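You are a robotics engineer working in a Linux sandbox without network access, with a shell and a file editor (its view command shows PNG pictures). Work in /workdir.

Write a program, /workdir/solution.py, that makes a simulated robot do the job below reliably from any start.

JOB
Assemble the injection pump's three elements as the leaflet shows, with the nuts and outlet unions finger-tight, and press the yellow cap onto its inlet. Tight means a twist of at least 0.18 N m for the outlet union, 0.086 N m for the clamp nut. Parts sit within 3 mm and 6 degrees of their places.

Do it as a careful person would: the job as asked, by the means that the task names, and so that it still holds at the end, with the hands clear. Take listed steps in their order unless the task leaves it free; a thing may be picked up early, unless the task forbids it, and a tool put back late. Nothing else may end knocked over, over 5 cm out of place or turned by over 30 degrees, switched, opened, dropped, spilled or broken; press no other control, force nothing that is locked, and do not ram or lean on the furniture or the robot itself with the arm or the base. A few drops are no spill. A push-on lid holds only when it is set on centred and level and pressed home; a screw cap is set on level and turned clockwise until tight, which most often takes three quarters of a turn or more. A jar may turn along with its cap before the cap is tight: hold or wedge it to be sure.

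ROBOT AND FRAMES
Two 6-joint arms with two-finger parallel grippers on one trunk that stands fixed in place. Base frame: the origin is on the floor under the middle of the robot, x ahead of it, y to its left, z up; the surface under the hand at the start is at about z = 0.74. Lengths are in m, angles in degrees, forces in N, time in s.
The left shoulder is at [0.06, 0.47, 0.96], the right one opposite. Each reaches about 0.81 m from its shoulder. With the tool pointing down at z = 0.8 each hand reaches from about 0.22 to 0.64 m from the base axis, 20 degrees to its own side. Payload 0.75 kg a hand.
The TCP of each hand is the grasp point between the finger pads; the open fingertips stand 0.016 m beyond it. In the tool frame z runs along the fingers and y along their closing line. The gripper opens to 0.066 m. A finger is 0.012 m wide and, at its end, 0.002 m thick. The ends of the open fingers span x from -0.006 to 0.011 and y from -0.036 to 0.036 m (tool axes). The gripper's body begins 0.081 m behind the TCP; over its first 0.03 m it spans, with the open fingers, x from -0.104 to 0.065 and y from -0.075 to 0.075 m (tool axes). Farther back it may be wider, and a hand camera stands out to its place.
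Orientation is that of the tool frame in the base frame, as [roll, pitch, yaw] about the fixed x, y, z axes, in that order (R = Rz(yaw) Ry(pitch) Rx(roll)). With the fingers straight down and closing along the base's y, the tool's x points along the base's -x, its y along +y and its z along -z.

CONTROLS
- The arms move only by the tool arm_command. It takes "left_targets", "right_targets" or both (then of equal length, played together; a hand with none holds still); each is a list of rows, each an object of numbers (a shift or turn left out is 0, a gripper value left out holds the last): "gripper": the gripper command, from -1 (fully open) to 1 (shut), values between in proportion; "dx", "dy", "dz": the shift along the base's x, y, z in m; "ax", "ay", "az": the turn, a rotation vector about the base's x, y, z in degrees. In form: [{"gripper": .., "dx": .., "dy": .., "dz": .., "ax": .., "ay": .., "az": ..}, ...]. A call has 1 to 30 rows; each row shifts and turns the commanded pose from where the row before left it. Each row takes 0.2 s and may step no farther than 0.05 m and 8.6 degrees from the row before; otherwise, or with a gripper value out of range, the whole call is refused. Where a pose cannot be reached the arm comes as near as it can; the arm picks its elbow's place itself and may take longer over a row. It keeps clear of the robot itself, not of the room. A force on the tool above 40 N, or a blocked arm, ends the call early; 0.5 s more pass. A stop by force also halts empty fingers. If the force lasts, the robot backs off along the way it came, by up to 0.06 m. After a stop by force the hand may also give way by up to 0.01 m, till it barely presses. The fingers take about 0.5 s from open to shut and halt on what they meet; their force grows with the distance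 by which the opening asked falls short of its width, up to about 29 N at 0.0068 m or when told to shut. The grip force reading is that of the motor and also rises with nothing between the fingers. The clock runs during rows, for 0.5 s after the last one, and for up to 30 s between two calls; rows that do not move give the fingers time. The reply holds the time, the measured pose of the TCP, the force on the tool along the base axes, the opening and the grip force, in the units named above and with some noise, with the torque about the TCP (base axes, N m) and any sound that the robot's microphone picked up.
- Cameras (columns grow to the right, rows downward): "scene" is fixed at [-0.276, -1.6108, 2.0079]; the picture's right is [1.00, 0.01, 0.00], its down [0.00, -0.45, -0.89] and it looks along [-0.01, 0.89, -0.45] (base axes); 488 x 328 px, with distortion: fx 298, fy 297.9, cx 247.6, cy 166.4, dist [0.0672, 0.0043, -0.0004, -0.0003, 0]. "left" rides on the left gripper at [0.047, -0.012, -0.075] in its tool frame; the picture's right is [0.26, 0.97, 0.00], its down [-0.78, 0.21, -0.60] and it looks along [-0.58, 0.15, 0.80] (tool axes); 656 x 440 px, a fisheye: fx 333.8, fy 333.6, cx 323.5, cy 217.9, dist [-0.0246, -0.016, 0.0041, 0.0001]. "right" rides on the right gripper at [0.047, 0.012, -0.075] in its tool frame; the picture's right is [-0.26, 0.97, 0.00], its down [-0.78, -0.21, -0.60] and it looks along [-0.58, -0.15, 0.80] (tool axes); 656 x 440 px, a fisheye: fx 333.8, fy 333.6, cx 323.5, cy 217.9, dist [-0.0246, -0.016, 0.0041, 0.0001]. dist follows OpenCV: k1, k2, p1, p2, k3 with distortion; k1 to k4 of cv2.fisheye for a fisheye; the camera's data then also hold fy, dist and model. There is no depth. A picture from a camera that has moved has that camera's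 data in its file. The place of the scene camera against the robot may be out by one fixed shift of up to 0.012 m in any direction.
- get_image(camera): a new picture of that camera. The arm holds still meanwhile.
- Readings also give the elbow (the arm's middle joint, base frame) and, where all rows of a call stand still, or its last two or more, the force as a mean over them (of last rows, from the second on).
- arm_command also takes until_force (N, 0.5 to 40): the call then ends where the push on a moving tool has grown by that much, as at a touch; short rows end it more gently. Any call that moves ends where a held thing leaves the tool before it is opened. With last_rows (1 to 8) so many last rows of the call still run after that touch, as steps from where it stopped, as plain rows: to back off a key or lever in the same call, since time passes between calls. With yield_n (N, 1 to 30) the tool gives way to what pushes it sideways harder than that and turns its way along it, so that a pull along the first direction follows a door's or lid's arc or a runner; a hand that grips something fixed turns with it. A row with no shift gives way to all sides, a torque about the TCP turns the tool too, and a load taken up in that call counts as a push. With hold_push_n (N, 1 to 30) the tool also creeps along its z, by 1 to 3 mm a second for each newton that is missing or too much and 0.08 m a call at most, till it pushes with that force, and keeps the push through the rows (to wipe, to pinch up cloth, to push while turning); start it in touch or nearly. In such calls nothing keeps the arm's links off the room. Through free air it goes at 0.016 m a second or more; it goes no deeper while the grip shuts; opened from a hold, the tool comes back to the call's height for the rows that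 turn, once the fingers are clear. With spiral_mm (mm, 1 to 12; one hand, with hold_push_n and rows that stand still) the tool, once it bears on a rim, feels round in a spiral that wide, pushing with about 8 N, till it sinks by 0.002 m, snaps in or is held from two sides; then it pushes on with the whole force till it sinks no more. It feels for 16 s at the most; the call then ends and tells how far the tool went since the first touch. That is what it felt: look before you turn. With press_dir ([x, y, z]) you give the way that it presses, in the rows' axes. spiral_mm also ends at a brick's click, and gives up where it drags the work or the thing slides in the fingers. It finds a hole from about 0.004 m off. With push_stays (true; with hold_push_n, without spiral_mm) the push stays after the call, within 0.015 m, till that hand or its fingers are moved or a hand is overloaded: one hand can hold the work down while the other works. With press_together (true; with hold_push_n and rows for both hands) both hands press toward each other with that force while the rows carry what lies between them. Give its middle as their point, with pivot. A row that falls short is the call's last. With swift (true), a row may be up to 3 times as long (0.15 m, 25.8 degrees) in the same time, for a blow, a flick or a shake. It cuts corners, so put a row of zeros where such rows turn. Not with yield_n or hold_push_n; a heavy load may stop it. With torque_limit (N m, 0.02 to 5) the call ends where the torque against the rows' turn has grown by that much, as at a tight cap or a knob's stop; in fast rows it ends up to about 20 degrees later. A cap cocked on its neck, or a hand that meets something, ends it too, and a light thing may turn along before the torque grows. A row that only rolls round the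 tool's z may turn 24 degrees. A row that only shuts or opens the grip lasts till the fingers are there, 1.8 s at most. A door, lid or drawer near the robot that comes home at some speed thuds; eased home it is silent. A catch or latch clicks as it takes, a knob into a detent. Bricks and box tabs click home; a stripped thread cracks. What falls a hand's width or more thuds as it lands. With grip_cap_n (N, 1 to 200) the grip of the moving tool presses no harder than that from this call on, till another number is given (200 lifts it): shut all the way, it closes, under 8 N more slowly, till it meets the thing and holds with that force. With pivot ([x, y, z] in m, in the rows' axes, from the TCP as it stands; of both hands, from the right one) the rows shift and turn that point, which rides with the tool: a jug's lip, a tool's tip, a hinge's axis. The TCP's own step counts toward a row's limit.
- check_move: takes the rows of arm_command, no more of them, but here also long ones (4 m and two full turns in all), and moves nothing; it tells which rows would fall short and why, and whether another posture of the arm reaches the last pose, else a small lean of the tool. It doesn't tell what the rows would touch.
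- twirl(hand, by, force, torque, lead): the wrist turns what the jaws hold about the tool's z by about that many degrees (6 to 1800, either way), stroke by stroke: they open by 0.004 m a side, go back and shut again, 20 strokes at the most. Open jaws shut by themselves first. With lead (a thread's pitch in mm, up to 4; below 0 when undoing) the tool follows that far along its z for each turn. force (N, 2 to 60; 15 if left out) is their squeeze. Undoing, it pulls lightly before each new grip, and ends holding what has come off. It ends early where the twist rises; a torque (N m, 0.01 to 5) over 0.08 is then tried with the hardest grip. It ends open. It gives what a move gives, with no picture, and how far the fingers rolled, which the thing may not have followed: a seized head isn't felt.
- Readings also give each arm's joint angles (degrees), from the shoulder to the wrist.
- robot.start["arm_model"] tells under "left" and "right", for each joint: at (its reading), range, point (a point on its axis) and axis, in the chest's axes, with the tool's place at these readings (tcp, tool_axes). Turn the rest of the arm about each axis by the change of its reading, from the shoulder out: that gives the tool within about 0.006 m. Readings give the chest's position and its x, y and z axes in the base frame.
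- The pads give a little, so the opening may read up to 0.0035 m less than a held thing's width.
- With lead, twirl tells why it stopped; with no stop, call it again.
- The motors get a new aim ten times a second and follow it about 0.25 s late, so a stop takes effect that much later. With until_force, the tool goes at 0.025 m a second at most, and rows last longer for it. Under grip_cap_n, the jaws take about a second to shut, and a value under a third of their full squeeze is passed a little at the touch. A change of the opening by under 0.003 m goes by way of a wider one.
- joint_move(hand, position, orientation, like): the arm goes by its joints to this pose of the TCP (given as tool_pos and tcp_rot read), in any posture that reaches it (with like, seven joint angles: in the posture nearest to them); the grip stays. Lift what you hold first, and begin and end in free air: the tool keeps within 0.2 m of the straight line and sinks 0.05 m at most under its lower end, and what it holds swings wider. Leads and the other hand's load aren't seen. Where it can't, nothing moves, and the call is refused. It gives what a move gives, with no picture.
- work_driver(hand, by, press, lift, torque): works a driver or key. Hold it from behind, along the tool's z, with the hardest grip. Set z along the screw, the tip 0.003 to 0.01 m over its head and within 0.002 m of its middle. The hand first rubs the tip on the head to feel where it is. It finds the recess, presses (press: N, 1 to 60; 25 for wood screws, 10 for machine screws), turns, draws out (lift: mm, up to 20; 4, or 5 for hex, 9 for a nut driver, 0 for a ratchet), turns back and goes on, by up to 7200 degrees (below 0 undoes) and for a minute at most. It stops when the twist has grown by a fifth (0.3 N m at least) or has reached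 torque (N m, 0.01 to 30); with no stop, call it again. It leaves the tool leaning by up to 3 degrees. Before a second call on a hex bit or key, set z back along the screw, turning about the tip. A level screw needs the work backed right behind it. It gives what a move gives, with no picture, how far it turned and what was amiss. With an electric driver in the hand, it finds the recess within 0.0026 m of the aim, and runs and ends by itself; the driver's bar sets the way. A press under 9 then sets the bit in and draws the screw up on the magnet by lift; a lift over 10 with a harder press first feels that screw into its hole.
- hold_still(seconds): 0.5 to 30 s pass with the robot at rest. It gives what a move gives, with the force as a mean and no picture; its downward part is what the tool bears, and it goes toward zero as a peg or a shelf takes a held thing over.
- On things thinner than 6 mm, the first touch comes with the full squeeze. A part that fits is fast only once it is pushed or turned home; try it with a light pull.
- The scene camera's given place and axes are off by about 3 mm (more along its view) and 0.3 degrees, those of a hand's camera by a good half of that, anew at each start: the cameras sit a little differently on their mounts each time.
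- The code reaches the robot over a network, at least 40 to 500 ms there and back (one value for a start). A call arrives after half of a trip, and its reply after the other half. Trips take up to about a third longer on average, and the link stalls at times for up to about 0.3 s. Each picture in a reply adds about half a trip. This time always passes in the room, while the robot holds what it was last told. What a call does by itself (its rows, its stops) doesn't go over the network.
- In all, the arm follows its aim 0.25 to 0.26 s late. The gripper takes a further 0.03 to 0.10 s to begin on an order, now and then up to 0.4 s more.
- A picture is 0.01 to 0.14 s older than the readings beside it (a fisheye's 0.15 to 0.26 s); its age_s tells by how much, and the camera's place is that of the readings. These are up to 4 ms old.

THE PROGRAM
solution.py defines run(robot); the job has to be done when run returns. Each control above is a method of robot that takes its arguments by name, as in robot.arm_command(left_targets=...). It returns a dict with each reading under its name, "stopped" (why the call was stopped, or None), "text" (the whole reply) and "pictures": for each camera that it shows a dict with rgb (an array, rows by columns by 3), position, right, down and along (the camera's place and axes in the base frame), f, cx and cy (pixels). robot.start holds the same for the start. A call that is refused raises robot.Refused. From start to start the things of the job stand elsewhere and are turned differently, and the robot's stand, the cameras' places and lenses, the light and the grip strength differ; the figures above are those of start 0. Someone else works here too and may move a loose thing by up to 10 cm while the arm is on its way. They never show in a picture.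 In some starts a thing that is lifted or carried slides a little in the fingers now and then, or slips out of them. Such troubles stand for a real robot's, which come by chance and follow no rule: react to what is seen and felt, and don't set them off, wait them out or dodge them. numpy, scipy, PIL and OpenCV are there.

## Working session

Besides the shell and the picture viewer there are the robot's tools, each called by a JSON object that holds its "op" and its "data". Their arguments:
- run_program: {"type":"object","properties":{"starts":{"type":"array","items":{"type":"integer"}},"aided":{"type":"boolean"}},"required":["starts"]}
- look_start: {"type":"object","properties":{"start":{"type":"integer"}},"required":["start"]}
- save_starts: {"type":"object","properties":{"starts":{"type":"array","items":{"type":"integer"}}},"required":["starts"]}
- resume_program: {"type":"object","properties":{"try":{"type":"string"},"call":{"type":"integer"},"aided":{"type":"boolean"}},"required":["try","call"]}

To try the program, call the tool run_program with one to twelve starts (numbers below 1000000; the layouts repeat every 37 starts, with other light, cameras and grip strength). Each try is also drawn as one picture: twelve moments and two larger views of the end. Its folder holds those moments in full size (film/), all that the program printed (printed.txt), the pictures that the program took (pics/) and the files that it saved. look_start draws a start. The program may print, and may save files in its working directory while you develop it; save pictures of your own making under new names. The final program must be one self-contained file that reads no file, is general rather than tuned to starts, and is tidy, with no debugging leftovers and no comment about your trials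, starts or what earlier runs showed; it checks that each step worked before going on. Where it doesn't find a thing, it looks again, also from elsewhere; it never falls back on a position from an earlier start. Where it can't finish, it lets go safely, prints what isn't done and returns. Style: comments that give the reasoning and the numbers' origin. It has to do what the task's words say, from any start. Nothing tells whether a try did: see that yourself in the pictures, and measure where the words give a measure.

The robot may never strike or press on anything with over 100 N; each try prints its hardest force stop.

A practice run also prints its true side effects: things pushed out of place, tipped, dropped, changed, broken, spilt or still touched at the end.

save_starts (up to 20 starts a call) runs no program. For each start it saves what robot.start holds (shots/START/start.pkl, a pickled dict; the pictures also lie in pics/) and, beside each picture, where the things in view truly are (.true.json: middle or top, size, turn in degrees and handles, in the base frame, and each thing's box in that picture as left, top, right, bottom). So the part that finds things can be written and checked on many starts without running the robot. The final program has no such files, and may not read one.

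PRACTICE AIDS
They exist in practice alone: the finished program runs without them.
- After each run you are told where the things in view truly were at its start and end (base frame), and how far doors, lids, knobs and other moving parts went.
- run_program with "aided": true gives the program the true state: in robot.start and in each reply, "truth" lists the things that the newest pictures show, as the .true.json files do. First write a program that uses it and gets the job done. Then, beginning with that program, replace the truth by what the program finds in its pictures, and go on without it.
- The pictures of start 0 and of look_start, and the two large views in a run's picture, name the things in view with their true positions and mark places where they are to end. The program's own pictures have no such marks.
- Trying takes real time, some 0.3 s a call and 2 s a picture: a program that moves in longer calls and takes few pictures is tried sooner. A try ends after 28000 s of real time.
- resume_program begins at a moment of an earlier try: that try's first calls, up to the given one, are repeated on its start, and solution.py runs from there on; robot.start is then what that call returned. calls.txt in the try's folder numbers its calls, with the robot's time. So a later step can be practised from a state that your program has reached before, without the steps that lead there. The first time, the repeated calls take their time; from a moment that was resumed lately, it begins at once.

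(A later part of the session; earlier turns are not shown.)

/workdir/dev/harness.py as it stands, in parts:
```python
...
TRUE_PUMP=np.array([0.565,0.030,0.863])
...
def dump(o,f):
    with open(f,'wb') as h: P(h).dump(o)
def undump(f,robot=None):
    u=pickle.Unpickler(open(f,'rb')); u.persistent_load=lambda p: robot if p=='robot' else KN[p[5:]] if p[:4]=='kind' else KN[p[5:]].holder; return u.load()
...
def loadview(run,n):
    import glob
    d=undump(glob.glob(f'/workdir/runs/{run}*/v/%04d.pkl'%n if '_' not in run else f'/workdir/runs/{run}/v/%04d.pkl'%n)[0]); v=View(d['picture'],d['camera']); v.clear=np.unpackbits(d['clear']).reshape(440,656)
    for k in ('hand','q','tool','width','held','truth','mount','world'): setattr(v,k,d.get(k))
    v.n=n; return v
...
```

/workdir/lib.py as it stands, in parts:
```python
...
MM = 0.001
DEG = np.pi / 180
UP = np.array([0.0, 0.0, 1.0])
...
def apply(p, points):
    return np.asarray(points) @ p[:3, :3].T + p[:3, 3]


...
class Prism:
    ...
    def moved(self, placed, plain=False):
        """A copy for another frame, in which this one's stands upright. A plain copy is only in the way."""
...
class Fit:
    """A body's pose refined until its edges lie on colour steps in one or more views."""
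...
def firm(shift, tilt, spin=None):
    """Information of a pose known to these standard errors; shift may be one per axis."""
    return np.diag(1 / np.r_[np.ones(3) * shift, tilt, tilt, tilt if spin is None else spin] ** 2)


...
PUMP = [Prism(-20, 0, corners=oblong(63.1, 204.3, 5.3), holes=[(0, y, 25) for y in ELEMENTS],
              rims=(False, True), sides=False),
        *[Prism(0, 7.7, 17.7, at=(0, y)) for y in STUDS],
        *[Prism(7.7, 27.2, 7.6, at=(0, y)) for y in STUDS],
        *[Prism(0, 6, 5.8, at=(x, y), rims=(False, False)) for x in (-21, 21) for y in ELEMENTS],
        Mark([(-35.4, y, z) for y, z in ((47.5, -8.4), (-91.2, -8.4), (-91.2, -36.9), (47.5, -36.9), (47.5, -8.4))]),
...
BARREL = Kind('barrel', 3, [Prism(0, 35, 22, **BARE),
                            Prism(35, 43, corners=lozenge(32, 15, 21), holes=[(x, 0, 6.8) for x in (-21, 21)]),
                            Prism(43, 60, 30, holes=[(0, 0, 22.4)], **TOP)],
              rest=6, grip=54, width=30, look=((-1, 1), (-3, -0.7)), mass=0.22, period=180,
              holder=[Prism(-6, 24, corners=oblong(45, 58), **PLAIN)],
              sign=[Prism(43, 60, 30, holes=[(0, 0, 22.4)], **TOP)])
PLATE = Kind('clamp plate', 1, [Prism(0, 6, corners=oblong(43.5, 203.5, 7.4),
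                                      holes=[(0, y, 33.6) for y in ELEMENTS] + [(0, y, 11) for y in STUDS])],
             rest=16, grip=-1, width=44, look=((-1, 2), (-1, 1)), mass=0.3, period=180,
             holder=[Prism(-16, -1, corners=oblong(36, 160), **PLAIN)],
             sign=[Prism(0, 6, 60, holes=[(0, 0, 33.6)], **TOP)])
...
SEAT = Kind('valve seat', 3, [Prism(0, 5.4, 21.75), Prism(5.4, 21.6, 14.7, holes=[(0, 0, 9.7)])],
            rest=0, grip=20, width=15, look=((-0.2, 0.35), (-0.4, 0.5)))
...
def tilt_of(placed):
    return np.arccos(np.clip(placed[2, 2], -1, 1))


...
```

```bash
cd /workdir; cp -r src old/src_ctx6; cat > dev/t46.py <<'E'
# dataset of held-part views near the pump, with true centres
import sys; sys.path[:0]=['/workdir','/workdir/dev']
from harness import *
import glob
D=[]
for s in range(1,13):
    for f in sorted(glob.glob(f'runs/038_start{s}/v/*.pkl')):
        d=undump(f); n=int(f[-8:-4])
        if not d['held'] or not d['world'] or n>1800: continue
        k=d['held'].kind; pump,loose,built,racks=d['world']
        if k is PLATE: continue
        T=[t for t in d['truth'] or [] if k.name.split()[-1] in t['name'].split()[-1]]
        E=d['tool']@d['held'].pose; exp=apply(E,k.height/2*UP)
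        if not T or tilt_of(E)>3*DEG: continue
        v=loadview(f'038_start{s}',n); near=exp[2]>0.86
        if near:
            A=PUMP+[p.moved(b.pose,plain=b.kind not in (BARREL,SEAT)) for b in built for p in b.kind.shape]
            fit=Fit([v],A,pump,firm(1.5*MM,0.15*DEG),[(k.shape,E)],reaches=(6,4,3,2)); pump=fit.pose
        cs=[apply(pump,np.array(t['centre'])-TRUE_PUMP) for t in T]; i=int(np.argmin([np.linalg.norm(c-exp) for c in cs]))
        if np.linalg.norm(cs[i]-exp)>0.012 or (T[i].get('tilt') or 0)>3: continue
        D.append((s,n,k.name,near,cs[i],E))
pickle.dump(D,open('dev/held.pkl','wb'))
print(collections.Counter((d[2],bool(d[3])) for d in D))
E
python3 dev/t46.py; cat dev/dims.py | head -40
```

```text
Counter({('outlet union', False): 87, ('outlet union', True): 71, ('barrel', False): 35, ('barrel', True): 35, ('valve seat', False): 35, ('valve seat', True): 35, ('delivery valve', False): 34, ('delivery valve', True): 30, ('clamp nut', False): 27, ('delivery spring', False): 26, ('delivery spring', True): 23, ('clamp nut', True): 21, ('dust cap', False): 3, ('dust cap', True): 1})
from dbg import *
from scipy.spatial import cKDTree
def dimfit(model,par,sig,groups,reaches=(5,4,3,2,2,2),pic_sig=(0.3*MM,0.05*DEG),verbose=True):
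    """groups: list of dict(views, pose, prior(6x6), others); per-view pose deviations too. returns par"""
    names=list(par); x=np.array([par[k] for k in names],float); x0=x.copy(); n=len(x)
    sg=np.array([sig.get(k,sig.get('*')) if k in sig or '*' in sig else 1.5 for k in names],float)
    for g in groups: g.setdefault('dev',[np.zeros(6) for v in g['views']]); g.setdefault('p0',g['pose']); g.setdefault('bleed',[0.]*len(g['views']))
    for reach in reaches:
        M=model(**dict(zip(names,x))); Ms=[model(**dict(zip(names,x+1e-3*np.eye(n)[k]))) for k in range(n)]
        data=[]
        for gi,g in enumerate(groups):
            for vi,v in enumerate(g['views']):
                T=nudge(g['pose'],g['dev'][vi]); pts,pix,nor=edge_rows(v,M,T,g.get('others',()))
                if len(pts)<8: continue
                R=pixel_rates(v,pts,nor,T[:3,3]); eye=apply(inverse(T),v.camera[:3,3]); sp=3.0*np.linalg.norm(eye)/v.focal[0]
                D=np.zeros((len(pts),n))
                for k in range(n):
                    a=apply(T,np.vstack([p[0] for pr in Ms[k] for p in pr.edges(eye,sp)])); d,j=cKDTree(a).query(pts)
                    D[:,k]=((a[j]-pts)*R[:,:3]).sum(1)/1e-3*(d<5e-6)
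                data.append((gi,vi,R,D,*v.steps(pix,nor,reach)))
        G=len(groups); N=n+6*G+7*len(data); st=np.zeros(N)
        for spread in np.geomspace(0.6*reach,max(0.55,0.2*reach),5):
            H=np.zeros((N,N)); b=np.zeros(N); H[range(n),range(n)]=1/sg**2; b[:n]=(x0-x)/sg**2; ms=[]
            for gi,g in enumerate(groups):
                s=slice(n+6*gi,n+6*gi+6); H[s,s]+=g['prior']; b[s]-=g['prior']@gap(g['pose'],g['p0'])
            for k,(gi,vi,R,D,off,con,side) in enumerate(data):
                g=groups[gi]; o=n+6*G+7*k; idx=np.r_[0:n,n+6*gi:n+6*gi+6,o:o+7]
                mis=off+st[o+6]*side-(np.c_[D,R,R]@st[idx[:-1]])[:,None]; w=firmness(con)/(1+(mis/spread)**2)**2; be=np.arange(len(R)),w.argmax(1)
                A=np.c_[D,R,R,-side[be]]; H[np.ix_(idx,idx)]+=A.T@(A*w[be][:,None]); b[idx]+=A.T@(w[be]*off[be])
                W=firm(*pic_sig); H[o:o+6,o:o+6]+=W; b[o:o+6]-=W@g['dev'][vi]; H[o+6,o+6]+=1/0.3**2
                ms.append((firmness(con)*np.exp(-0.5*(mis/0.8)**2)).max(1).mean())
            st=np.linalg.solve(H,b)
        x+=st[:n]
        for gi,g in enumerate(groups): g['pose']=nudge(g['pose'],st[n+6*gi:n+6*gi+6])
        for k,(gi,vi,*_) in enumerate(data): groups[gi]['dev'][vi]=groups[gi]['dev'][vi]+st[n+6*G+7*k:n+6*G+7*k+6]
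    sd=np.sqrt(np.diag(np.linalg.inv(H)))[:n]
    if verbose: print(' '.join('%s=%.2f(%.2f)'%t for t in zip(names,x,sd)),'| match %.3f bleed %.2f views %d'%(np.mean(ms),np.mean(st[n+6*G+6::7]),len(data)))
    return dict(zip(names,x))
```

```bash
cd /workdir; ls; wc -l src/*.py; cat build.py; cat src/10_kin.py src/20_shape.py
```

```text
__pycache__
build.py
dev
lib.py
mont.py
old
pics
runs
shots
solution.py
src
start0
tab.py
  163 src/10_kin.py
  150 src/20_shape.py
   82 src/22_view.py
   89 src/24_fit.py
  114 src/26_models.py
  193 src/30_arm.py
   84 src/40_calib.py
  142 src/42_search.py
  185 src/50_bench.py
  116 src/55_plan.py
  223 src/60_handle.py
  152 src/70_job.py
 1693 total
import glob
open('/workdir/lib.py','w').write(''.join(open(f).read() for f in sorted(glob.glob('/workdir/src/*.py'))))
import collections
import functools
import itertools

import cv2
import numpy as np
from scipy.spatial.transform import Rotation

MM = 0.001
DEG = np.pi / 180
UP = np.array([0.0, 0.0, 1.0])
HANDS = ('left', 'right')


class Trouble(Exception):
    """A step did not work out."""


def note(*words):
    pass


# ---------------------------------------------------------------- poses and kinematics

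def rot_x(a):
    c, s = np.cos(a), np.sin(a)
    return np.array([[1, 0, 0], [0, c, -s], [0, s, c]])


def rot_y(a):
    c, s = np.cos(a), np.sin(a)
    return np.array([[c, 0, s], [0, 1, 0], [-s, 0, c]])


def rot_z(a):
    c, s = np.cos(a), np.sin(a)
    return np.array([[c, -s, 0], [s, c, 0], [0, 0, 1]])


def turn(vector):
    return cv2.Rodrigues(np.array(vector, float))[0]


def turn_of(matrix):
    return Rotation.from_matrix(matrix).as_rotvec()


def pose(place=(0, 0, 0), axes=np.eye(3)):
    out = np.eye(4)
    out[:3, :3], out[:3, 3] = axes, place
    return out


def inverse(p):
    return pose(-p[:3, :3].T @ p[:3, 3], p[:3, :3].T)


def apply(p, points):
    return np.asarray(points) @ p[:3, :3].T + p[:3, 3]


def nudge(p, twist):
    """The pose shifted by twist[:3] and turned about its own origin by twist[3:] (outer axes)."""
    return pose(p[:3, 3] + twist[:3], turn(twist[3:]) @ p[:3, :3])


def gap(p, ref):
    """The twist that nudges ref into p."""
    return np.r_[p[:3, 3] - ref[:3, 3], turn_of(p[:3, :3] @ ref[:3, :3].T)]


def lifted(p, height):
    return pose(p[:3, 3] + height * UP, p[:3, :3])


def yaw_of(p):
    return np.arctan2(p[1, 0] - p[0, 1], p[0, 0] + p[1, 1])


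def wrap(angle, period=2 * np.pi):
    return (angle + period / 2) % period - period / 2


def eased(count):
    """Shares of a way, up to 1, that begin and end slowly."""
    share = np.arange(1, count + 1) / count
    return share ** 2 * (3 - 2 * share)


def leaning(heading, lean):
    """Tool axes that lean from straight down toward a heading, with the camera underneath."""
    return rot_z(heading) @ rot_y(np.pi - lean)


# Link sizes as robot.start["arm_model"] gives them. The arms mirror each other.
MIRROR = {'left': -1.0, 'right': 1.0}
SHOULDER = {'left': np.array([0.06, 0.47, 0.96]), 'right': np.array([0.06, -0.47, 0.96])}
UPPER_ARM = np.array([0.06, 0.0, 0.3])
FOREARM = 0.3
WRIST_TO_TCP = 0.1997


def chain(hand, q):
    """Tool pose, elbow and wrist centre for six joint angles."""
    m = MIRROR[hand]
    upper = rot_z(m * q[0]) @ rot_y(q[1])
    fore = upper @ rot_y(q[2])
    elbow = SHOULDER[hand] + upper @ UPPER_ARM
    wrist = elbow + FOREARM * fore[:, 2]
    axes = fore @ rot_z(m * q[3]) @ rot_y(q[4]) @ rot_z(m * q[5])
    return pose(wrist + WRIST_TO_TCP * axes[:, 2], axes), elbow, wrist


def forward(hand, q):
    return chain(hand, q)[0]


def jacobian(hand, q):
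    here = forward(hand, q)
    return np.array([gap(forward(hand, q + d), here) for d in np.eye(6) * 1e-5]).T / 1e-5


def backward(hand, tool):
    """Joint angles for a tool pose (elbow up, wrist bent down), or None beyond reach."""
    m = MIRROR[hand]
    w = tool[:3, 3] - WRIST_TO_TCP * tool[:3, 2] - SHOULDER[hand]
    upper, crank = np.linalg.norm(UPPER_ARM), np.arctan2(UPPER_ARM[0], UPPER_ARM[2])
    cosine = (w @ w - upper ** 2 - FOREARM ** 2) / (2 * upper * FOREARM)
    if abs(cosine) > 1:
        return None
    bend, waist = np.arccos(cosine), np.arctan2(w[1], w[0])
    shoulder = (np.arctan2(np.hypot(w[0], w[1]), w[2]) - crank
                - np.arctan2(FOREARM * np.sin(bend), upper + FOREARM * np.cos(bend)))
    r = (rot_z(waist) @ rot_y(shoulder + bend + crank)).T @ tool[:3, :3]
    return np.array([m * waist, shoulder, bend + crank, m * np.arctan2(r[1, 2], r[0, 2]),
                     np.arccos(np.clip(r[2, 2], -1, 1)), m * np.arctan2(r[2, 1], -r[2, 0])])


def bearing(hand, point):
    """Heading from a shoulder to a point."""
    d = np.asarray(point) - SHOULDER[hand]
    return np.arctan2(d[1], d[0])


def refine_joints(hand, coarse, tool):
    """Joint angles that explain a tool pose read to 0.1 mm, from angles read to 0.1 degree."""
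    weight = np.repeat([1 / (0.1 * MM), 1 / (0.06 * DEG)], 3)
    system = np.vstack([jacobian(hand, coarse) * weight[:, None], np.eye(6) / (0.06 * DEG)])
    miss = gap(tool, forward(hand, coarse))
    return coarse + np.linalg.lstsq(system, np.r_[miss * weight, np.zeros(6)], rcond=None)[0]


def read_joints(reply, hand):
    axes = Rotation.from_euler('xyz', reply[hand + '_tcp_rot'], degrees=True).as_matrix()
    coarse = np.radians(np.delete(reply[hand + '_joint angles'], 2))    # the third entry is a dummy
    return refine_joints(hand, coarse, pose(reply[hand + '_tool_pos'], axes))


def read_camera(picture):
    axes = np.array([picture['right'], picture['down'], picture['along']]).T
    return pose(picture['position'], Rotation.from_matrix(axes).as_matrix())



# ---------------------------------------------------------------- shapes and their visible edges

def along_line(a, b, spacing):
    count = int(np.linalg.norm(b - a) / spacing + 0.7)
    return (a + np.outer(np.arange(count) + 0.5, b - a) / max(count, 1),
            np.tile((b - a) / np.linalg.norm(b - a), (count, 1)))


def along_ring(centre, radius, z, spacing):
    a = np.linspace(0, 2 * np.pi, max(8, int(2 * np.pi * radius / spacing)), endpoint=False)
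    c, s = np.cos(a), np.sin(a)
    return np.c_[centre[0] + radius * c, centre[1] + radius * s, z + 0 * a], np.c_[-s, c, 0 * a]


class Prism:
    """An upright round or convex prism, perhaps with round holes. Built in mm, kept in m."""

    def __init__(self, low, high, diameter=None, corners=None, at=(0, 0), holes=(), rims=(True, True), sides=True):
        self.low, self.high, self.at = low * MM, high * MM, np.array(at, float) * MM
        self.radius = None if diameter is None else diameter * MM / 2
        self.corners = None if corners is None else np.array(corners, float) * MM + self.at
        self.holes = [(np.array([x, y]) * MM + self.at, d * MM / 2) for x, y, d in holes]
        self.rims, self.sides = rims, sides     # which of its edges show clearly in pictures
        self.extent = self.radius or np.linalg.norm(self.corners - self.at, axis=1).max()
        if corners is not None:
            self.runs = np.roll(self.corners, -1, 0) - self.corners
            self.normals = self.runs[:, ::-1] * [1, -1] / np.linalg.norm(self.runs, axis=1)[:, None]
            self.levels = (self.normals * self.corners).sum(1)

    def moved(self, placed, plain=False):
        """A copy for another frame, in which this one's stands upright. A plain copy is only in the way."""
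        def flat(points):
            return np.asarray(points) @ placed[:2, :2].T / MM

        return Prism((self.low + placed[2, 3]) / MM, (self.high + placed[2, 3]) / MM,
                     self.radius and 2 * self.radius / MM, None if self.radius else flat(self.corners - self.at),
                     flat(self.at) + placed[:2, 3] / MM,
                     [(*flat(centre - self.at), 2 * radius / MM) for centre, radius in self.holes],
                     (False, False) if plain else self.rims, self.sides and not plain)

    def edges(self, eye, spacing):
        """Points and tangents along its rims, creases and outline as seen from eye."""
        out = []
        for z in itertools.compress((self.low, self.high), self.rims):
            if self.radius:
                out.append(along_ring(self.at, self.radius, z, spacing))
            else:
                out += [along_line(np.r_[c, z], np.r_[c + run, z], spacing) for c, run in zip(self.corners, self.runs)]
            out += [along_ring(centre, radius, z, spacing) for centre, radius in self.holes]
        uprights = []
        if self.sides and self.radius:
            d = eye[:2] - self.at
            if np.linalg.norm(d) > self.radius:
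                swing = np.arccos(self.radius / np.linalg.norm(d))
                uprights = [self.at + self.radius * np.array([np.cos(a), np.sin(a)])
                            for a in np.arctan2(d[1], d[0]) + np.array([swing, -swing])]
        elif self.sides:
            facing = self.normals @ eye[:2] > self.levels
            sharp = (self.normals * np.roll(self.normals, 1, 0)).sum(1) < np.cos(40 * DEG)
            uprights = self.corners[(facing != np.roll(facing, 1)) | (facing & sharp)]
        return out + [along_line(np.r_[foot, self.low], np.r_[foot, self.high], spacing) for foot in uprights]

    def hides(self, points, eye, skin=0.15 * MM):
        """Whether it lies between each point and the eye; the skin keeps its own edges in sight."""
        ray = eye - points + 1e-12

        def within(centre, radius):
            d = points[:, :2] - centre
            a, b = (ray[:, :2] ** 2).sum(1), (d * ray[:, :2]).sum(1)
            root = np.sqrt(np.maximum(b * b - a * ((d * d).sum(1) - radius ** 2), 0))
            return (-b - root) / a, (-b + root) / a

        ends = (np.array([[self.low + skin], [self.high - skin]]) - points[:, 2]) / ray[:, 2]
        enter, leave = np.maximum(ends.min(0), 0), np.minimum(ends.max(0), 1)
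        if self.radius:
            first, last = within(self.at, self.radius - skin)
        else:
            rate = ray[:, :2] @ self.normals.T + 1e-15
            cross = (self.levels - skin - points[:, :2] @ self.normals.T) / rate
            first, last = np.where(rate < 0, cross, -9).max(1), np.where(rate > 0, cross, 9).min(1)
        enter, leave = np.maximum(enter, first), np.minimum(leave, last)
        hidden = enter < leave
        for centre, radius in self.holes:
            first, last = within(centre, radius + skin)
            hidden &= (enter < first) | (leave > last)
        return hidden

    def distance(self, points):
        """About how far each point lies outside it (holes left aside)."""
        if self.radius:
            aside = np.linalg.norm(points[..., :2] - self.at, axis=-1) - self.radius
        else:
            aside = (points[..., :2] @ self.normals.T - self.levels).max(-1)
        beyond = np.maximum(self.low - points[..., 2], points[..., 2] - self.high)
        return np.hypot(np.maximum(aside, 0), np.maximum(beyond, 0)) + np.minimum(np.maximum(aside, beyond), 0)


class Mark:
    """A line drawn on a shape, through corners given in mm. It hides nothing."""

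    def __init__(self, corners):
        self.corners = np.array(corners, float) * MM

    def edges(self, eye, spacing):
        return [along_line(a, b, spacing) for a, b in zip(self.corners, self.corners[1:])]

    def hides(self, points, eye):
        return np.zeros(len(points), bool)

    def distance(self, points):
        return np.full(points.shape[:-1], np.inf)


def oblong(length, width, radius=0):
    """Corners, anticlockwise, of a rectangle with rounded corners."""
    steps = np.linspace(0, np.pi / 2, 5 if radius else 1)
    return [(sx * (length / 2 - radius) + radius * np.cos(a + k * np.pi / 2),
             sy * (width / 2 - radius) + radius * np.sin(a + k * np.pi / 2))
            for k, (sx, sy) in enumerate([(1, 1), (-1, 1), (-1, -1), (1, -1)]) for a in steps]


def hexagon(across_flats):
    return [across_flats / np.sqrt(3) * np.array([np.cos(a), np.sin(a)]) for a in np.arange(6) * np.pi / 3]


def hidden_by(prisms, placed, points, eye):
    back = inverse(placed)
    points, eye = apply(back, points), apply(back, eye)
    hidden = np.zeros(len(points), bool)
    for prism in prisms:
        hidden |= prism.hides(points, eye)
    return hidden


def visible_edges(prisms, eye, spacing):
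    """Edge points and tangents, in the shape's own frame, that the shape itself leaves in sight."""
    pieces = [piece for prism in prisms for piece in prism.edges(eye, spacing)]
    points, tangents = (np.vstack(column) for column in zip(*pieces))
    seen = ~hidden_by(prisms, np.eye(4), points, eye)
    return points[seen], tangents[seen]


def lozenge(middle, end, reach):
    """Outline round a middle circle and two smaller ones at x = +-reach (diameters)."""
    flank = np.arccos((middle - end) / 2 / reach)
    half = [(reach + end / 2 * np.cos(a), end / 2 * np.sin(a)) for a in np.linspace(-flank, flank, 9)]
    half += [(middle / 2 * np.cos(a), middle / 2 * np.sin(a)) for a in np.linspace(flank, np.pi - flank, 5)]
    return np.vstack([half, -np.array(half)])
```

```bash
cd /workdir; cat src/22_view.py src/24_fit.py
```

```text
# ---------------------------------------------------------------- pictures

class View:
    """A fisheye picture with the camera's pose and the pixels that show the scene."""

    def __init__(self, picture, camera):
        self.picture, self.camera = picture, camera
        self.rgb = picture['rgb']
        self.focal = np.array([picture['f'], picture['fy']])
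        self.centre = np.array([picture['cx'], picture['cy']])
        self.bend = np.r_[picture['dist'][::-1], 1.0]
        self.smooth = cv2.GaussianBlur(np.float32(self.rgb), (0, 0), 0.6)
        self.uncover()

    def uncover(self):
        rows, columns = np.indices(self.rgb.shape[:2])
        # The lens circle darkens the corners from about 335 px off the middle.
        self.clear = (np.hypot(columns - self.centre[0], rows - self.centre[1]) < 335).astype(np.uint8)
        self.clear[:3] = self.clear[-3:] = self.clear[:, :3] = self.clear[:, -3:] = 0

    def pixels(self, local):
        """Pixels of points given in the camera's frame."""
        off = np.hypot(local[..., 0], local[..., 1]) + 1e-12
        angle = np.minimum(np.arctan2(off, local[..., 2]), 1.6)
        return local[..., :2] * (angle * np.polyval(self.bend, angle ** 2) / off)[..., None] * self.focal + self.centre

    def project(self, points):
        return self.pixels(apply(inverse(self.camera), points))

    def rays(self, pixels):
        flat = (np.asarray(pixels) - self.centre) / self.focal
        off = np.linalg.norm(flat, axis=-1) + 1e-12
        angle = off
        for _ in range(6):
            angle = off / np.polyval(self.bend, angle ** 2)
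        local = np.concatenate([flat * (np.sin(angle) / off)[..., None], np.cos(angle)[..., None]], -1)
        return local @ self.camera[:3, :3].T

    def on_level(self, pixels, height):
        rays, eye = self.rays(pixels), self.camera[:3, 3]
        return eye + rays * ((height - eye[2]) / np.minimum(rays[..., 2], -1e-3))[..., None]

    @staticmethod
    def sample(image, pixels, how=cv2.INTER_LINEAR):
        flat = np.asarray(pixels, np.float32).reshape(-1, 2)
        padded = np.zeros((-(-max(len(flat), 1) // 512) * 512, 2), np.float32)
        padded[:len(flat)] = flat
        values = cv2.remap(image, padded.reshape(-1, 512, 2), None, how)
        return values.reshape(len(padded), -1)[:len(flat)].reshape(np.shape(pixels)[:-1] + image.shape[2:])

    def shows(self, pixels):
        return self.sample(self.clear, pixels, cv2.INTER_NEAREST) > 0

    def table_colour(self):
        """The commonest colour where the picture looks down on the table's level."""
        pixels = np.mgrid[0:self.rgb.shape[1]:12, 0:self.rgb.shape[0]:12].reshape(2, -1).T
        pixels = pixels[self.shows(pixels) & (self.rays(pixels)[:, 2] < -0.45)]
        colours = self.sample(self.smooth, pixels)
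        coolness = np.log((colours[:, 2] + 8) / (colours[:, 0] + 8))
        return np.median(colours[coolness >= np.median(coolness)], 0)

    def normals(self, points, tangents):
        pixels = self.project(points)
        along = self.project(points + 0.1 * MM * tangents) - pixels
        along /= np.linalg.norm(along, axis=-1, keepdims=True) + 1e-12
        return pixels, along[..., ::-1] * [1, -1]

    def steps(self, pixels, normals, reach, keep=3):
        """The strongest colour steps across each edge point: offset (px), contrast and brighter side."""
        across = np.arange(-reach - 1.5, reach + 1.6, 0.5)
        spots = (pixels[:, None, None] + across[:, None, None] * normals[:, None, None]
                 + np.array([-1.0, 0.0, 1.0])[:, None] * (normals[:, ::-1] * [1, -1])[:, None, None])
        profile = self.sample(self.smooth, spots, cv2.INTER_CUBIC).mean(2)
        change = profile[:, 2:] - profile[:, :-2]
        size = np.linalg.norm(change, axis=-1) / np.sqrt(3)
        left, middle, right = size[:, :-2], size[:, 1:-1], size[:, 2:]
        peak = np.where((middle >= left) & (middle > right) & self.shows(spots[:, 2:-2, 1]), middle, 0)
        fine = across[2:-2] + 0.25 * (left - right) / np.minimum(left - 2 * middle + right, -1e-6)
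        best = np.argsort(-peak, axis=1)[:, :keep]
        return [np.take_along_axis(a, best, 1) for a in (fine, peak, np.sign(change.sum(-1))[:, 1:-1])]

    def cover(self, points, margin):
        """Blank out the convex body spanned by these points (camera frame), and margin px round it."""
        mix = np.linspace(0, 1, 9)[:, None, None, None]
        chords = (mix * points[:, None] + (1 - mix) * points[None]).reshape(9, -1, 3)
        chords[..., 2] = np.maximum(chords[..., 2], 1 * MM)
        hull = cv2.convexHull(np.round(self.pixels(chords.reshape(-1, 3))).astype(np.int32))
        cv2.fillConvexPoly(self.clear, hull, 0)
        cv2.polylines(self.clear, [hull], True, 0, 2 * margin + 1)


def edge_rows(view, prisms, placed, others=()):
    """Edge points that the view should show: world points, pixels and picture normals."""
    eye = view.camera[:3, 3]
    spacing = 3.0 * np.linalg.norm(eye - placed[:3, 3]) / view.focal[0]
    points, tangents = visible_edges(prisms, apply(inverse(placed), eye), spacing)
    points, tangents = apply(placed, points), tangents @ placed[:3, :3].T
    pixels, normals = view.normals(points, tangents)
    seen = view.shows(pixels)
    for their_prisms, their_pose in others:
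        seen[seen] = ~hidden_by(their_prisms, their_pose, points[seen], eye)
    return points[seen], pixels[seen], normals[seen]


def pixel_rates(view, points, normals, origin):
    """How far each edge point moves across its edge (px) per twist of the body about origin."""
    pixels = view.project(points)
    slope = np.stack([((view.project(points + d) - pixels) * normals).sum(1) for d in np.eye(3) * 1e-5], 1) / 1e-5
    return np.hstack([slope, np.cross(points - origin, slope)])


def firmness(contrast):
    """Trust in a colour step, 0 to 1: grain makes steps of up to about 3 grey levels per pixel."""
    return contrast ** 2 / (contrast ** 2 + 6.0 ** 2)


class Fit:
    """A body's pose refined until its edges lie on colour steps in one or more views."""

    def __init__(self, views, prisms, start, prior, others=(), reaches=(5, 3, 2, 2), centre=None):
        """prior is the information (inverse covariance) of the twist away from centre (or start)."""
        self.pose, self.match, self.count, self.information = start, 0.0, 0, np.zeros((6, 6))
        centre = start if centre is None else centre
        bleed = 0.0     # bright sides bleed over dark ones by a part of a pixel
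        for reach in reaches:
            found = []
            for view in views:
                points, pixels, normals = edge_rows(view, prisms, self.pose, others)
                if len(points):
                    found.append([pixel_rates(view, points, normals, self.pose[:3, 3]),
                                  *view.steps(pixels, normals, reach)])
            if not found:
                return
            rates, offsets, contrast, side = (np.vstack(column) for column in zip(*found))
            trust, away, step = firmness(contrast), gap(self.pose, centre), np.zeros(6)
            for spread in np.geomspace(0.6 * reach, max(0.55, 0.2 * reach), 6):
                misses = offsets + bleed * side - (rates @ step)[:, None]
                weights = trust / (1 + (misses / spread) ** 2) ** 2
                best = np.arange(len(rates)), weights.argmax(1)
                rows = np.c_[rates, -side[best]]
                # Errors along one edge go together, so a point counts for less than its own scatter.
                normal = rows.T @ (rows * weights[best][:, None]) / 1.0 ** 2
                pull = rows.T @ (weights[best] * offsets[best]) / 1.0 ** 2
                normal[6, 6] += 1 / 0.3 ** 2
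                whole = normal.copy()
                whole[:6, :6] += prior
                pull[:6] -= prior @ away
                *step, bleed = np.linalg.solve(whole, pull)
                step = np.array(step)
            self.pose = nudge(self.pose, step)
        self.information = normal[:6, :6] - np.outer(normal[:6, 6], normal[6, :6]) / normal[6, 6]
        self.count = len(rates)
        self.match = float((trust * np.exp(-0.5 * (misses / 0.8) ** 2)).max(1).mean())

    def sure(self, match, count):
        return self.match >= match and self.count >= count


def firm(shift, tilt, spin=None):
    """Information of a pose known to these standard errors; shift may be one per axis."""
    return np.diag(1 / np.r_[np.ones(3) * shift, tilt, tilt, tilt if spin is None else spin] ** 2)


def about(information, axes, lever):
    """Information given in these axes about a point at lever from a body's origin, restated for Fit."""
    move = np.kron(np.eye(2), axes.T)
    move[:3, 3:] = axes.T @ np.cross(np.eye(3), lever).T
    return move.T @ information @ move
```

```bash
cd /workdir; cat src/26_models.py src/30_arm.py
```

```text
# ---------------------------------------------------------------- the gripper, the pump and its parts

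FULL_OPENING = 66 * MM
PAD = np.array([3.5, 0, 13]) * MM       # the middle of the fingertips, where they pinch
TABLE = 0.74


def finger_edges(width):
    """The two long edges and the end of each finger's inner face, in the tool frame."""
    edges = [[(9.2, 3.8, 12.3), (13.9, 13.8, -10.9)], [(-3.4, 0.4, 11.4), (-20.5, 5.1, -36.3)],
             [(1.4, -0.1, 16.4), (6.1, 0, 16.7)]]
    return [Mark((np.array(edge) + [0, width / MM / 2, 0]) * [1, side, 1]) for edge in edges for side in (-1, 1)]


def finger_hulls(width):
    """Convex pieces of both fingers in the tool frame, as the hand cameras show them."""
    blade = [(x, y, 14.7) for x in (-1.2, 8.7) for y in (0.3, 1.6)]
    blade += [(18.5, 5.5, -33), (18.5, 24.5, -33), (-22, 6.5, -42), (-22, 27, -42)]
    blade += [(x, y, -58) for x in (-27, 18) for y in (8.2, 27)]
    knuckle = [(16.5 + 10 * np.cos(a), y, -48 + 10 * np.sin(a)) for a in np.arange(12) * np.pi / 6 for y in (7, 28)]
    root = list(itertools.product((-22, 20), (8.5, 29), (-56, -82)))
    return [(np.array(piece) * MM + [0, width / 2, 0]) * [1, side, 1]
            for piece in (blade, knuckle, root) for side in (-1, 1)]


@functools.lru_cache
def gripper_points(opening):
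    """Points all over the gripper's edges in the tool frame, to test for room."""
    boxes = [((-22, 22), (-75, 75), (-103, -78)),       # rail
             ((35, 66), (-28, 28), (-105, -72)),        # hand camera, on either hand
             ((-125, -40), (-25, 25), (-145, -92)),     # housing on the other side
             ((-42, 25), (-30, 30), (-200, -103))]      # wrist
    hulls = finger_hulls(opening) + [np.array(list(itertools.product(*box))) * MM for box in boxes]
    points = np.vstack([np.linspace(a, b, int(np.linalg.norm(b - a) / (7 * MM)) + 2)
                        for hull in hulls for a, b in itertools.combinations(hull, 2)])
    cells = points / np.where(points[:, 2:] > -25 * MM, 3 * MM, 12 * MM)
    return points[np.unique(np.round(cells), axis=0, return_index=True)[1]]


# The pump's frame lies in the middle of its top face, with y along the row of elements.
ELEMENTS = (-50, 0, 50)
STUDS = (-90, 90)
PUMP_HEIGHT = 124 * MM
PLAIN = dict(rims=(False, False), sides=False)     # in the way, but with no sharp edges to go by
INLET = (-58, 72)
PUMP_BODY = [Prism(-124, -118, corners=oblong(156, 306), at=(0, -17.5), **PLAIN),
             Prism(-116, -8, corners=oblong(70, 208), **PLAIN),
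             Prism(-116, -42, corners=oblong(86, 208), **PLAIN),
             Prism(-116, -14, corners=oblong(88, 55), at=(0, -131.5), **PLAIN),
             Prism(-95, -55, corners=oblong(50, 40), at=(-60, -22), **PLAIN),
             Prism(-95, -50, corners=oblong(40, 40), at=(0, 124), **PLAIN)]
PUMP = [Prism(-20, 0, corners=oblong(63.1, 204.3, 5.3), holes=[(0, y, 25) for y in ELEMENTS],
              rims=(False, True), sides=False),
        *[Prism(0, 7.7, 17.7, at=(0, y)) for y in STUDS],
        *[Prism(7.7, 27.2, 7.6, at=(0, y)) for y in STUDS],
        *[Prism(0, 6, 5.8, at=(x, y), rims=(False, False)) for x in (-21, 21) for y in ELEMENTS],
        Mark([(-35.4, y, z) for y, z in ((47.5, -8.4), (-91.2, -8.4), (-91.2, -36.9), (47.5, -36.9), (47.5, -8.4))]),
        Mark([(-35.4, y, z) for y, z in ((13.1, -13.3), (-57.1, -13.3), (-57.1, -33.3), (13.1, -33.3), (13.1, -13.3))]),
        Prism(-3, -2, 11.5, at=INLET, holes=[(0, 0, 5.5)], rims=(False, True), sides=False),
        Prism(-16.4, -3, 13.8, at=INLET, rims=(False, False)),
        Prism(-22, -16.4, corners=np.fliplr(hexagon(18.8))[::-1], at=INLET),
        Prism(-50, -22, 26, at=INLET, **PLAIN),
        *PUMP_BODY]

class Kind:
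    """A kind of part: its shape, how it stands and how it is gripped. Given in mm, kept in m."""

    def __init__(self, name, count, shape, rest, grip, width, look, mass=0.02, period=0, holder=(), sign=None):
        self.name, self.count, self.shape, self.holder = name, count, shape, list(holder)
        self.mass = mass
        self.sign = sign or shape + self.holder     # what to look for while its turn is unknown
        self.rest = rest * MM           # height of its foot above the table
        self.grip = grip * MM           # height above its foot at which the pads hold it
        self.width = width * MM         # and its width there
        self.look = np.array(look)      # ranges of its warmth and brightness, see Scan.tint
        self.period = period * DEG      # the turn after which it looks the same; 0 if round
        self.keyed = period == 180      # whether its turn matters on the pump
        self.height = max(prism.high for prism in shape)
        self.radius = max(prism.extent for prism in shape)
        self.points = np.vstack([points for prism in shape for points, _ in prism.edges(UP + [1, 0, 0], 6 * MM)]
                                + [along_ring((0, 0), shape[0].radius or MM, 0, 6 * MM)[0]])


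TOP, LOW, BARE = dict(rims=(False, True)), dict(rims=(True, False)), dict(rims=(False, False))
BARREL = Kind('barrel', 3, [Prism(0, 35, 22, **BARE),
                            Prism(35, 43, corners=lozenge(32, 15, 21), holes=[(x, 0, 6.8) for x in (-21, 21)]),
                            Prism(43, 60, 30, holes=[(0, 0, 22.4)], **TOP)],
              rest=6, grip=54, width=30, look=((-1, 1), (-3, -0.7)), mass=0.22, period=180,
              holder=[Prism(-6, 24, corners=oblong(45, 58), **PLAIN)],
              sign=[Prism(43, 60, 30, holes=[(0, 0, 22.4)], **TOP)])
PLATE = Kind('clamp plate', 1, [Prism(0, 6, corners=oblong(43.5, 203.5, 7.4),
                                      holes=[(0, y, 33.6) for y in ELEMENTS] + [(0, y, 11) for y in STUDS])],
             rest=16, grip=-1, width=44, look=((-1, 2), (-1, 1)), mass=0.3, period=180,
             holder=[Prism(-16, -1, corners=oblong(36, 160), **PLAIN)],
             sign=[Prism(0, 6, 60, holes=[(0, 0, 33.6)], **TOP)])
NUT = Kind('clamp nut', 2, [Prism(0, 1.5, 18.8), Prism(1.5, 10.8, corners=hexagon(13.7), holes=[(0, 0, 8.75)])],
           rest=0, grip=10.5, width=13.5, look=((-0.2, 0.35), (-0.4, 0.5)), period=60)
SEAT = Kind('valve seat', 3, [Prism(0, 5.4, 21.75), Prism(5.4, 21.6, 14.7, holes=[(0, 0, 9.7)])],
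            rest=0, grip=20, width=15, look=((-0.2, 0.35), (-0.4, 0.5)))
VALVE = Kind('delivery valve', 3, [Prism(0, 15, 7.1, **BARE), Prism(15, 21.1, 11.6), Prism(21.1, 26.8, 6, **TOP)],
             rest=6, grip=20.5, width=12, look=((-0.2, 0.55), (-0.1, 1)),
             holder=[Prism(-6, 10, corners=oblong(28, 36), **PLAIN)])
SPRING = Kind('delivery spring', 3, [Prism(0, 17, 11.3, holes=[(0, 0, 9.3)])], rest=6, grip=15.5, width=12,
              look=((-0.2, 0.9), (-2, -0.35)))
UNION = Kind('outlet union', 3, [Prism(0, 7.7, 21.5, **LOW), Prism(7.7, 29.7, corners=hexagon(25.9)),
                                 Prism(29.7, 42.3, 21.8), Prism(42.3, 57, 13.7, **BARE),
                                 Prism(57, 58, 11.6, holes=[(0, 0, 2.5)], sides=False, **TOP)],
             rest=0, grip=29, width=26, look=((0.45, 3), (-0.5, 1)), mass=0.14, period=60)
CAP = Kind('dust cap', 1, [Prism(0, 15.3, 19.9)], rest=0, grip=10, width=20, look=((0.45, 3), (0.05, 1)))
# In the order of search: what is found easily is kept out of the search for the rest.
KINDS = (BARREL, UNION, PLATE, CAP, SEAT, NUT, SPRING, VALVE)


# ---------------------------------------------------------------- one arm and its camera

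# The joints are springs with friction: a joint rests up to BAND to either side of its command plus its
# sag, and creeps toward the middle. Measured with small steps; the load is that of these three masses.
MASSES = (0.8, 0.9, 0.35)       # kg at the elbow, the wrist and the TCP
SAG = np.array([0, 0.156, 0.104, 0, 0.6, 0]) * DEG      # per N m
BAND = np.array([0.13, 0.12, 0.28, 0.11, 0.12, 0.15]) * DEG
BAND_GROWTH = np.array([0, 0.084, 0, 0, 0, 0]) * DEG    # per N m
EMPTY = 3 * MM                  # jaws nearer than this hold nothing


class Arm:
    """One arm: its readings, their calibration, and moves that make up for the joints' friction."""

    def __init__(self, robot, hand):
        self.robot, self.hand = robot, hand
        self.errors = np.zeros(15)      # joint offsets, shift of the shoulder, twist of the gripper
        self.heard = ''                 # sounds since this was last cleared
        self.read(robot.start)
        self.aim = None                 # commanded joint angles, while they are known
        self.read_mount = inverse(forward(hand, self.q)) @ read_camera(robot.start['pictures'][hand])
        self.mount = self.read_mount    # the camera's true place on the gripper
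        self.opening = FULL_OPENING     # as commanded
        self.trim = np.zeros(6)         # sag that the model misses in this posture, with this load
        self.held = None                # the part in the jaws, with its pose in the tool frame
        self.parked = False

    def read(self, reply):
        self.reply = reply
        self.heard += str(reply.get('heard', ''))
        self.q = read_joints(reply, self.hand)
        self.width = reply[self.hand + '_grip_width']

    def tool_at(self, q, errors):
        return pose(errors[6:9]) @ forward(self.hand, q + errors[:6]) @ nudge(np.eye(4), errors[9:])

    @property
    def tool(self):
        return self.tool_at(self.q, self.errors)

    def joints_for(self, tool):
        """The readings at which the tool truly has this pose, or None beyond reach."""
        q = backward(self.hand, pose(-self.errors[6:9]) @ tool @ inverse(nudge(np.eye(4), self.errors[9:])))
        return None if q is None else q - self.errors[:6]

    def statics(self, q):
        """Per joint, the sag and the half width of the friction band in this posture."""
        def energy(angles):
            tool, elbow, wrist = chain(self.hand, angles)
            return 9.81 * (np.dot(MASSES, [elbow[2], wrist[2], tool[2, 3]]) + burden * apply(tool, centre)[2])

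        burden, centre = (self.held.kind.mass, self.held.pose[:3, 3]) if self.held else (0, PAD)
        load = np.array([energy(q) - energy(q + d) for d in np.eye(6) * 1e-5]) / 1e-5
        return SAG * load + self.trim, BAND + BAND_GROWTH * np.abs(load)

    def look(self):
        # A picture is up to 0.26 s older than its readings, so the arm must have come to rest.
        self.rest()
        picture = self.robot.get_image(camera=self.hand)['pictures'][self.hand]
        # The arm may creep on after a move, and the picture's own data are the newest reading.
        self.q = refine_joints(self.hand, self.q, read_camera(picture) @ inverse(self.read_mount))
        view = View(picture, self.tool @ self.mount)
        view.q = self.q
        self.mask_fingers(view)
        return view

    def mask_fingers(self, view):
        view.uncover()
        for hull in finger_hulls(self.width):
            view.cover(apply(inverse(self.mount), hull), 3)

    def measure_mount(self, views):
        """Find the camera's true place from the open fingers, which stay sharp in a blend of pictures."""
        blend = View(dict(views[0].picture, rgb=np.mean([view.rgb for view in views], 0)), self.read_mount)
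        fits = [Fit([blend], finger_edges(FULL_OPENING), pose(shift), firm(2.5 * MM, 0.15 * DEG), centre=np.eye(4))
                for shift in itertools.product((-2.4 * MM, 0, 2.4 * MM), repeat=3)]
        best = max(fits, key=lambda fit: fit.match)
        self.mount = inverse(best.pose) @ self.read_mount
        for view in views:
            view.camera = self.tool_at(view.q, self.errors) @ self.mount
            self.mask_fingers(view)
        return best.match > 0.8

    def order(self, control, **arguments):
        """Make a call. It is trouble if the call is refused or cut short, or if the jaws lose their part."""
        self.aim, self.parked = None, False
        try:
            self.read(control(**arguments))
        except self.robot.Refused as refusal:
            raise Trouble('a move was refused: %s' % refusal)
        if self.reply['stopped']:
            raise Trouble(self.reply['stopped'])
        if self.held and self.width < EMPTY:
            raise Trouble('the %s slipped out' % self.held.kind.name)

    def jump(self, aim):
        """Command joint angles outright. Rows only add to the last command, which no reading gives."""
        tool = forward(self.hand, aim)
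        angles = Rotation.from_matrix(tool[:3, :3]).as_euler('xyz', degrees=True)
        self.order(self.robot.joint_move, hand=self.hand, position=list(tool[:3, 3]), orientation=list(angles),
                   like=list(np.insert(aim / DEG, 2, 0.0)))
        self.aim = aim

    def rest(self):
        """Put each command in the middle of its band, so that the arm stays where it is."""
        self.jump(self.q - self.statics(self.q)[0])

    def play(self, aims, openings=None, **options):
        """Command these joint angles, one row each (split where a row would be too long)."""
        if self.aim is None:
            self.rest()
        rows, last, before = [], self.aim, forward(self.hand, self.aim)
        longest = np.array([40 * MM, (20 if options.get('swift') else 8.5) * DEG])
        for aim, self.opening in zip(aims, openings or [self.opening] * len(aims)):
            whole = np.linalg.norm(gap(forward(self.hand, aim), before).reshape(2, 3), axis=1)
            for last in np.linspace(last, aim, int((whole / longest).max()) + 2)[1:]:
                after = forward(self.hand, last)
                step = gap(after, before) * np.repeat([1, 1 / DEG], 3)
                rows.append(dict(zip(('dx', 'dy', 'dz', 'ax', 'ay', 'az'), map(float, step)),
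                                 gripper=float(np.clip(1 - 2 * self.opening / FULL_OPENING, -1, 1))))
                before = after
        for k in range(0, len(rows), 30):
            self.order(self.robot.arm_command, **{self.hand + '_targets': rows[k:k + 30]}, **options)
        # The robot shortens a command that it cannot reach, and it moves one that presses by itself.
        if 'hold_push_n' not in options and not any('out of reach' in key for key in self.reply):
            self.aim = last

    def jaws(self, opening):
        if self.aim is None:
            self.rest()
        self.play([self.aim], [opening])

    def press(self, force):
        self.rest()
        self.play([self.aim] * 8, hold_push_n=force, press_dir=[0, 0, -1])

    def aims_for(self, path, slack=0.03 * DEG):
        """Commands for a run of joint angles: each joint's command leads it in the way it has to go."""
        aims, reached, way = [], self.q, np.zeros(6)
        for q in path:
            moving = np.abs(q - reached) > slack
            way, reached = np.where(moving, np.sign(q - reached), way), np.where(moving, q, reached)
            sag, band = self.statics(reached)
            aims.append(reached - sag + way * band)
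        return aims

    def path_for(self, tools):
        path = [self.joints_for(tool) for tool in tools]
        if any(q is None for q in path):
            raise Trouble('a pose is out of reach')
        return path

    def follow(self, path):
        self.play(self.aims_for(path))

    def glide(self, tool, step=10 * MM):
        """Move along a straight line to a pose, easing in and out."""
        here = self.tool
        whole = gap(tool, here)
        count = int(1.5 * max(np.linalg.norm(whole[:3]) / step, np.linalg.norm(whole[3:]) / (5 * DEG))) + 2
        self.follow(self.path_for(nudge(here, share * whole) for share in eased(count)))

    def steer(self, tool, point, tolerance):
        """Joint angles that bring a point of the tool to a pose nearby, moving as few joints as will do.

        The wrist's joints move the tool in finer steps than the others, at the price of a slight tilt."""
        here = self.tool @ pose(point)
        slope = np.array([gap(self.tool_at(self.q + d, self.errors) @ pose(point), here)
                          for d in np.eye(6) * 1e-5]).T / 1e-5 / tolerance[:, None]
        miss = gap(tool @ pose(point), here) / tolerance
        for joints in ([3, 4, 5], [0, 3, 4, 5], [1, 3, 4, 5], [2, 3, 4, 5], [0, 1, 3, 4, 5], [0, 2, 3, 4, 5]):
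            step = np.zeros(6)
            step[joints] = np.linalg.lstsq(slope[:, joints], miss, rcond=None)[0]
            if np.abs(slope @ step - miss).max() < 0.6:
                return self.q + step
        return self.path_for([tool])[0]

    def hone(self, tool, point, aside, high, radius=0):
        """Bring a point of the tool, and what lies within a radius of it, to its place.

        Every move scatters by 0.5 mm, so it may take a few."""
        tolerance = np.r_[aside, aside, high, [min(1 * DEG, aside / (radius + MM))] * 3]
        for _ in range(4):
            miss = gap(tool @ pose(point), self.tool @ pose(point))
            note('hone', miss * U6)
            if np.linalg.norm([*miss[:2], miss[5] * radius]) < aside and abs(miss[2]) < high:
                return
            before, goal = self.q, self.steer(tool, point, tolerance)
            self.follow([goal])
            # Part of a miss comes back every time, so a part of it is allowed for from now on.
            self.trim = self.trim + 0.4 * (self.q - goal) * (goal != before)
```

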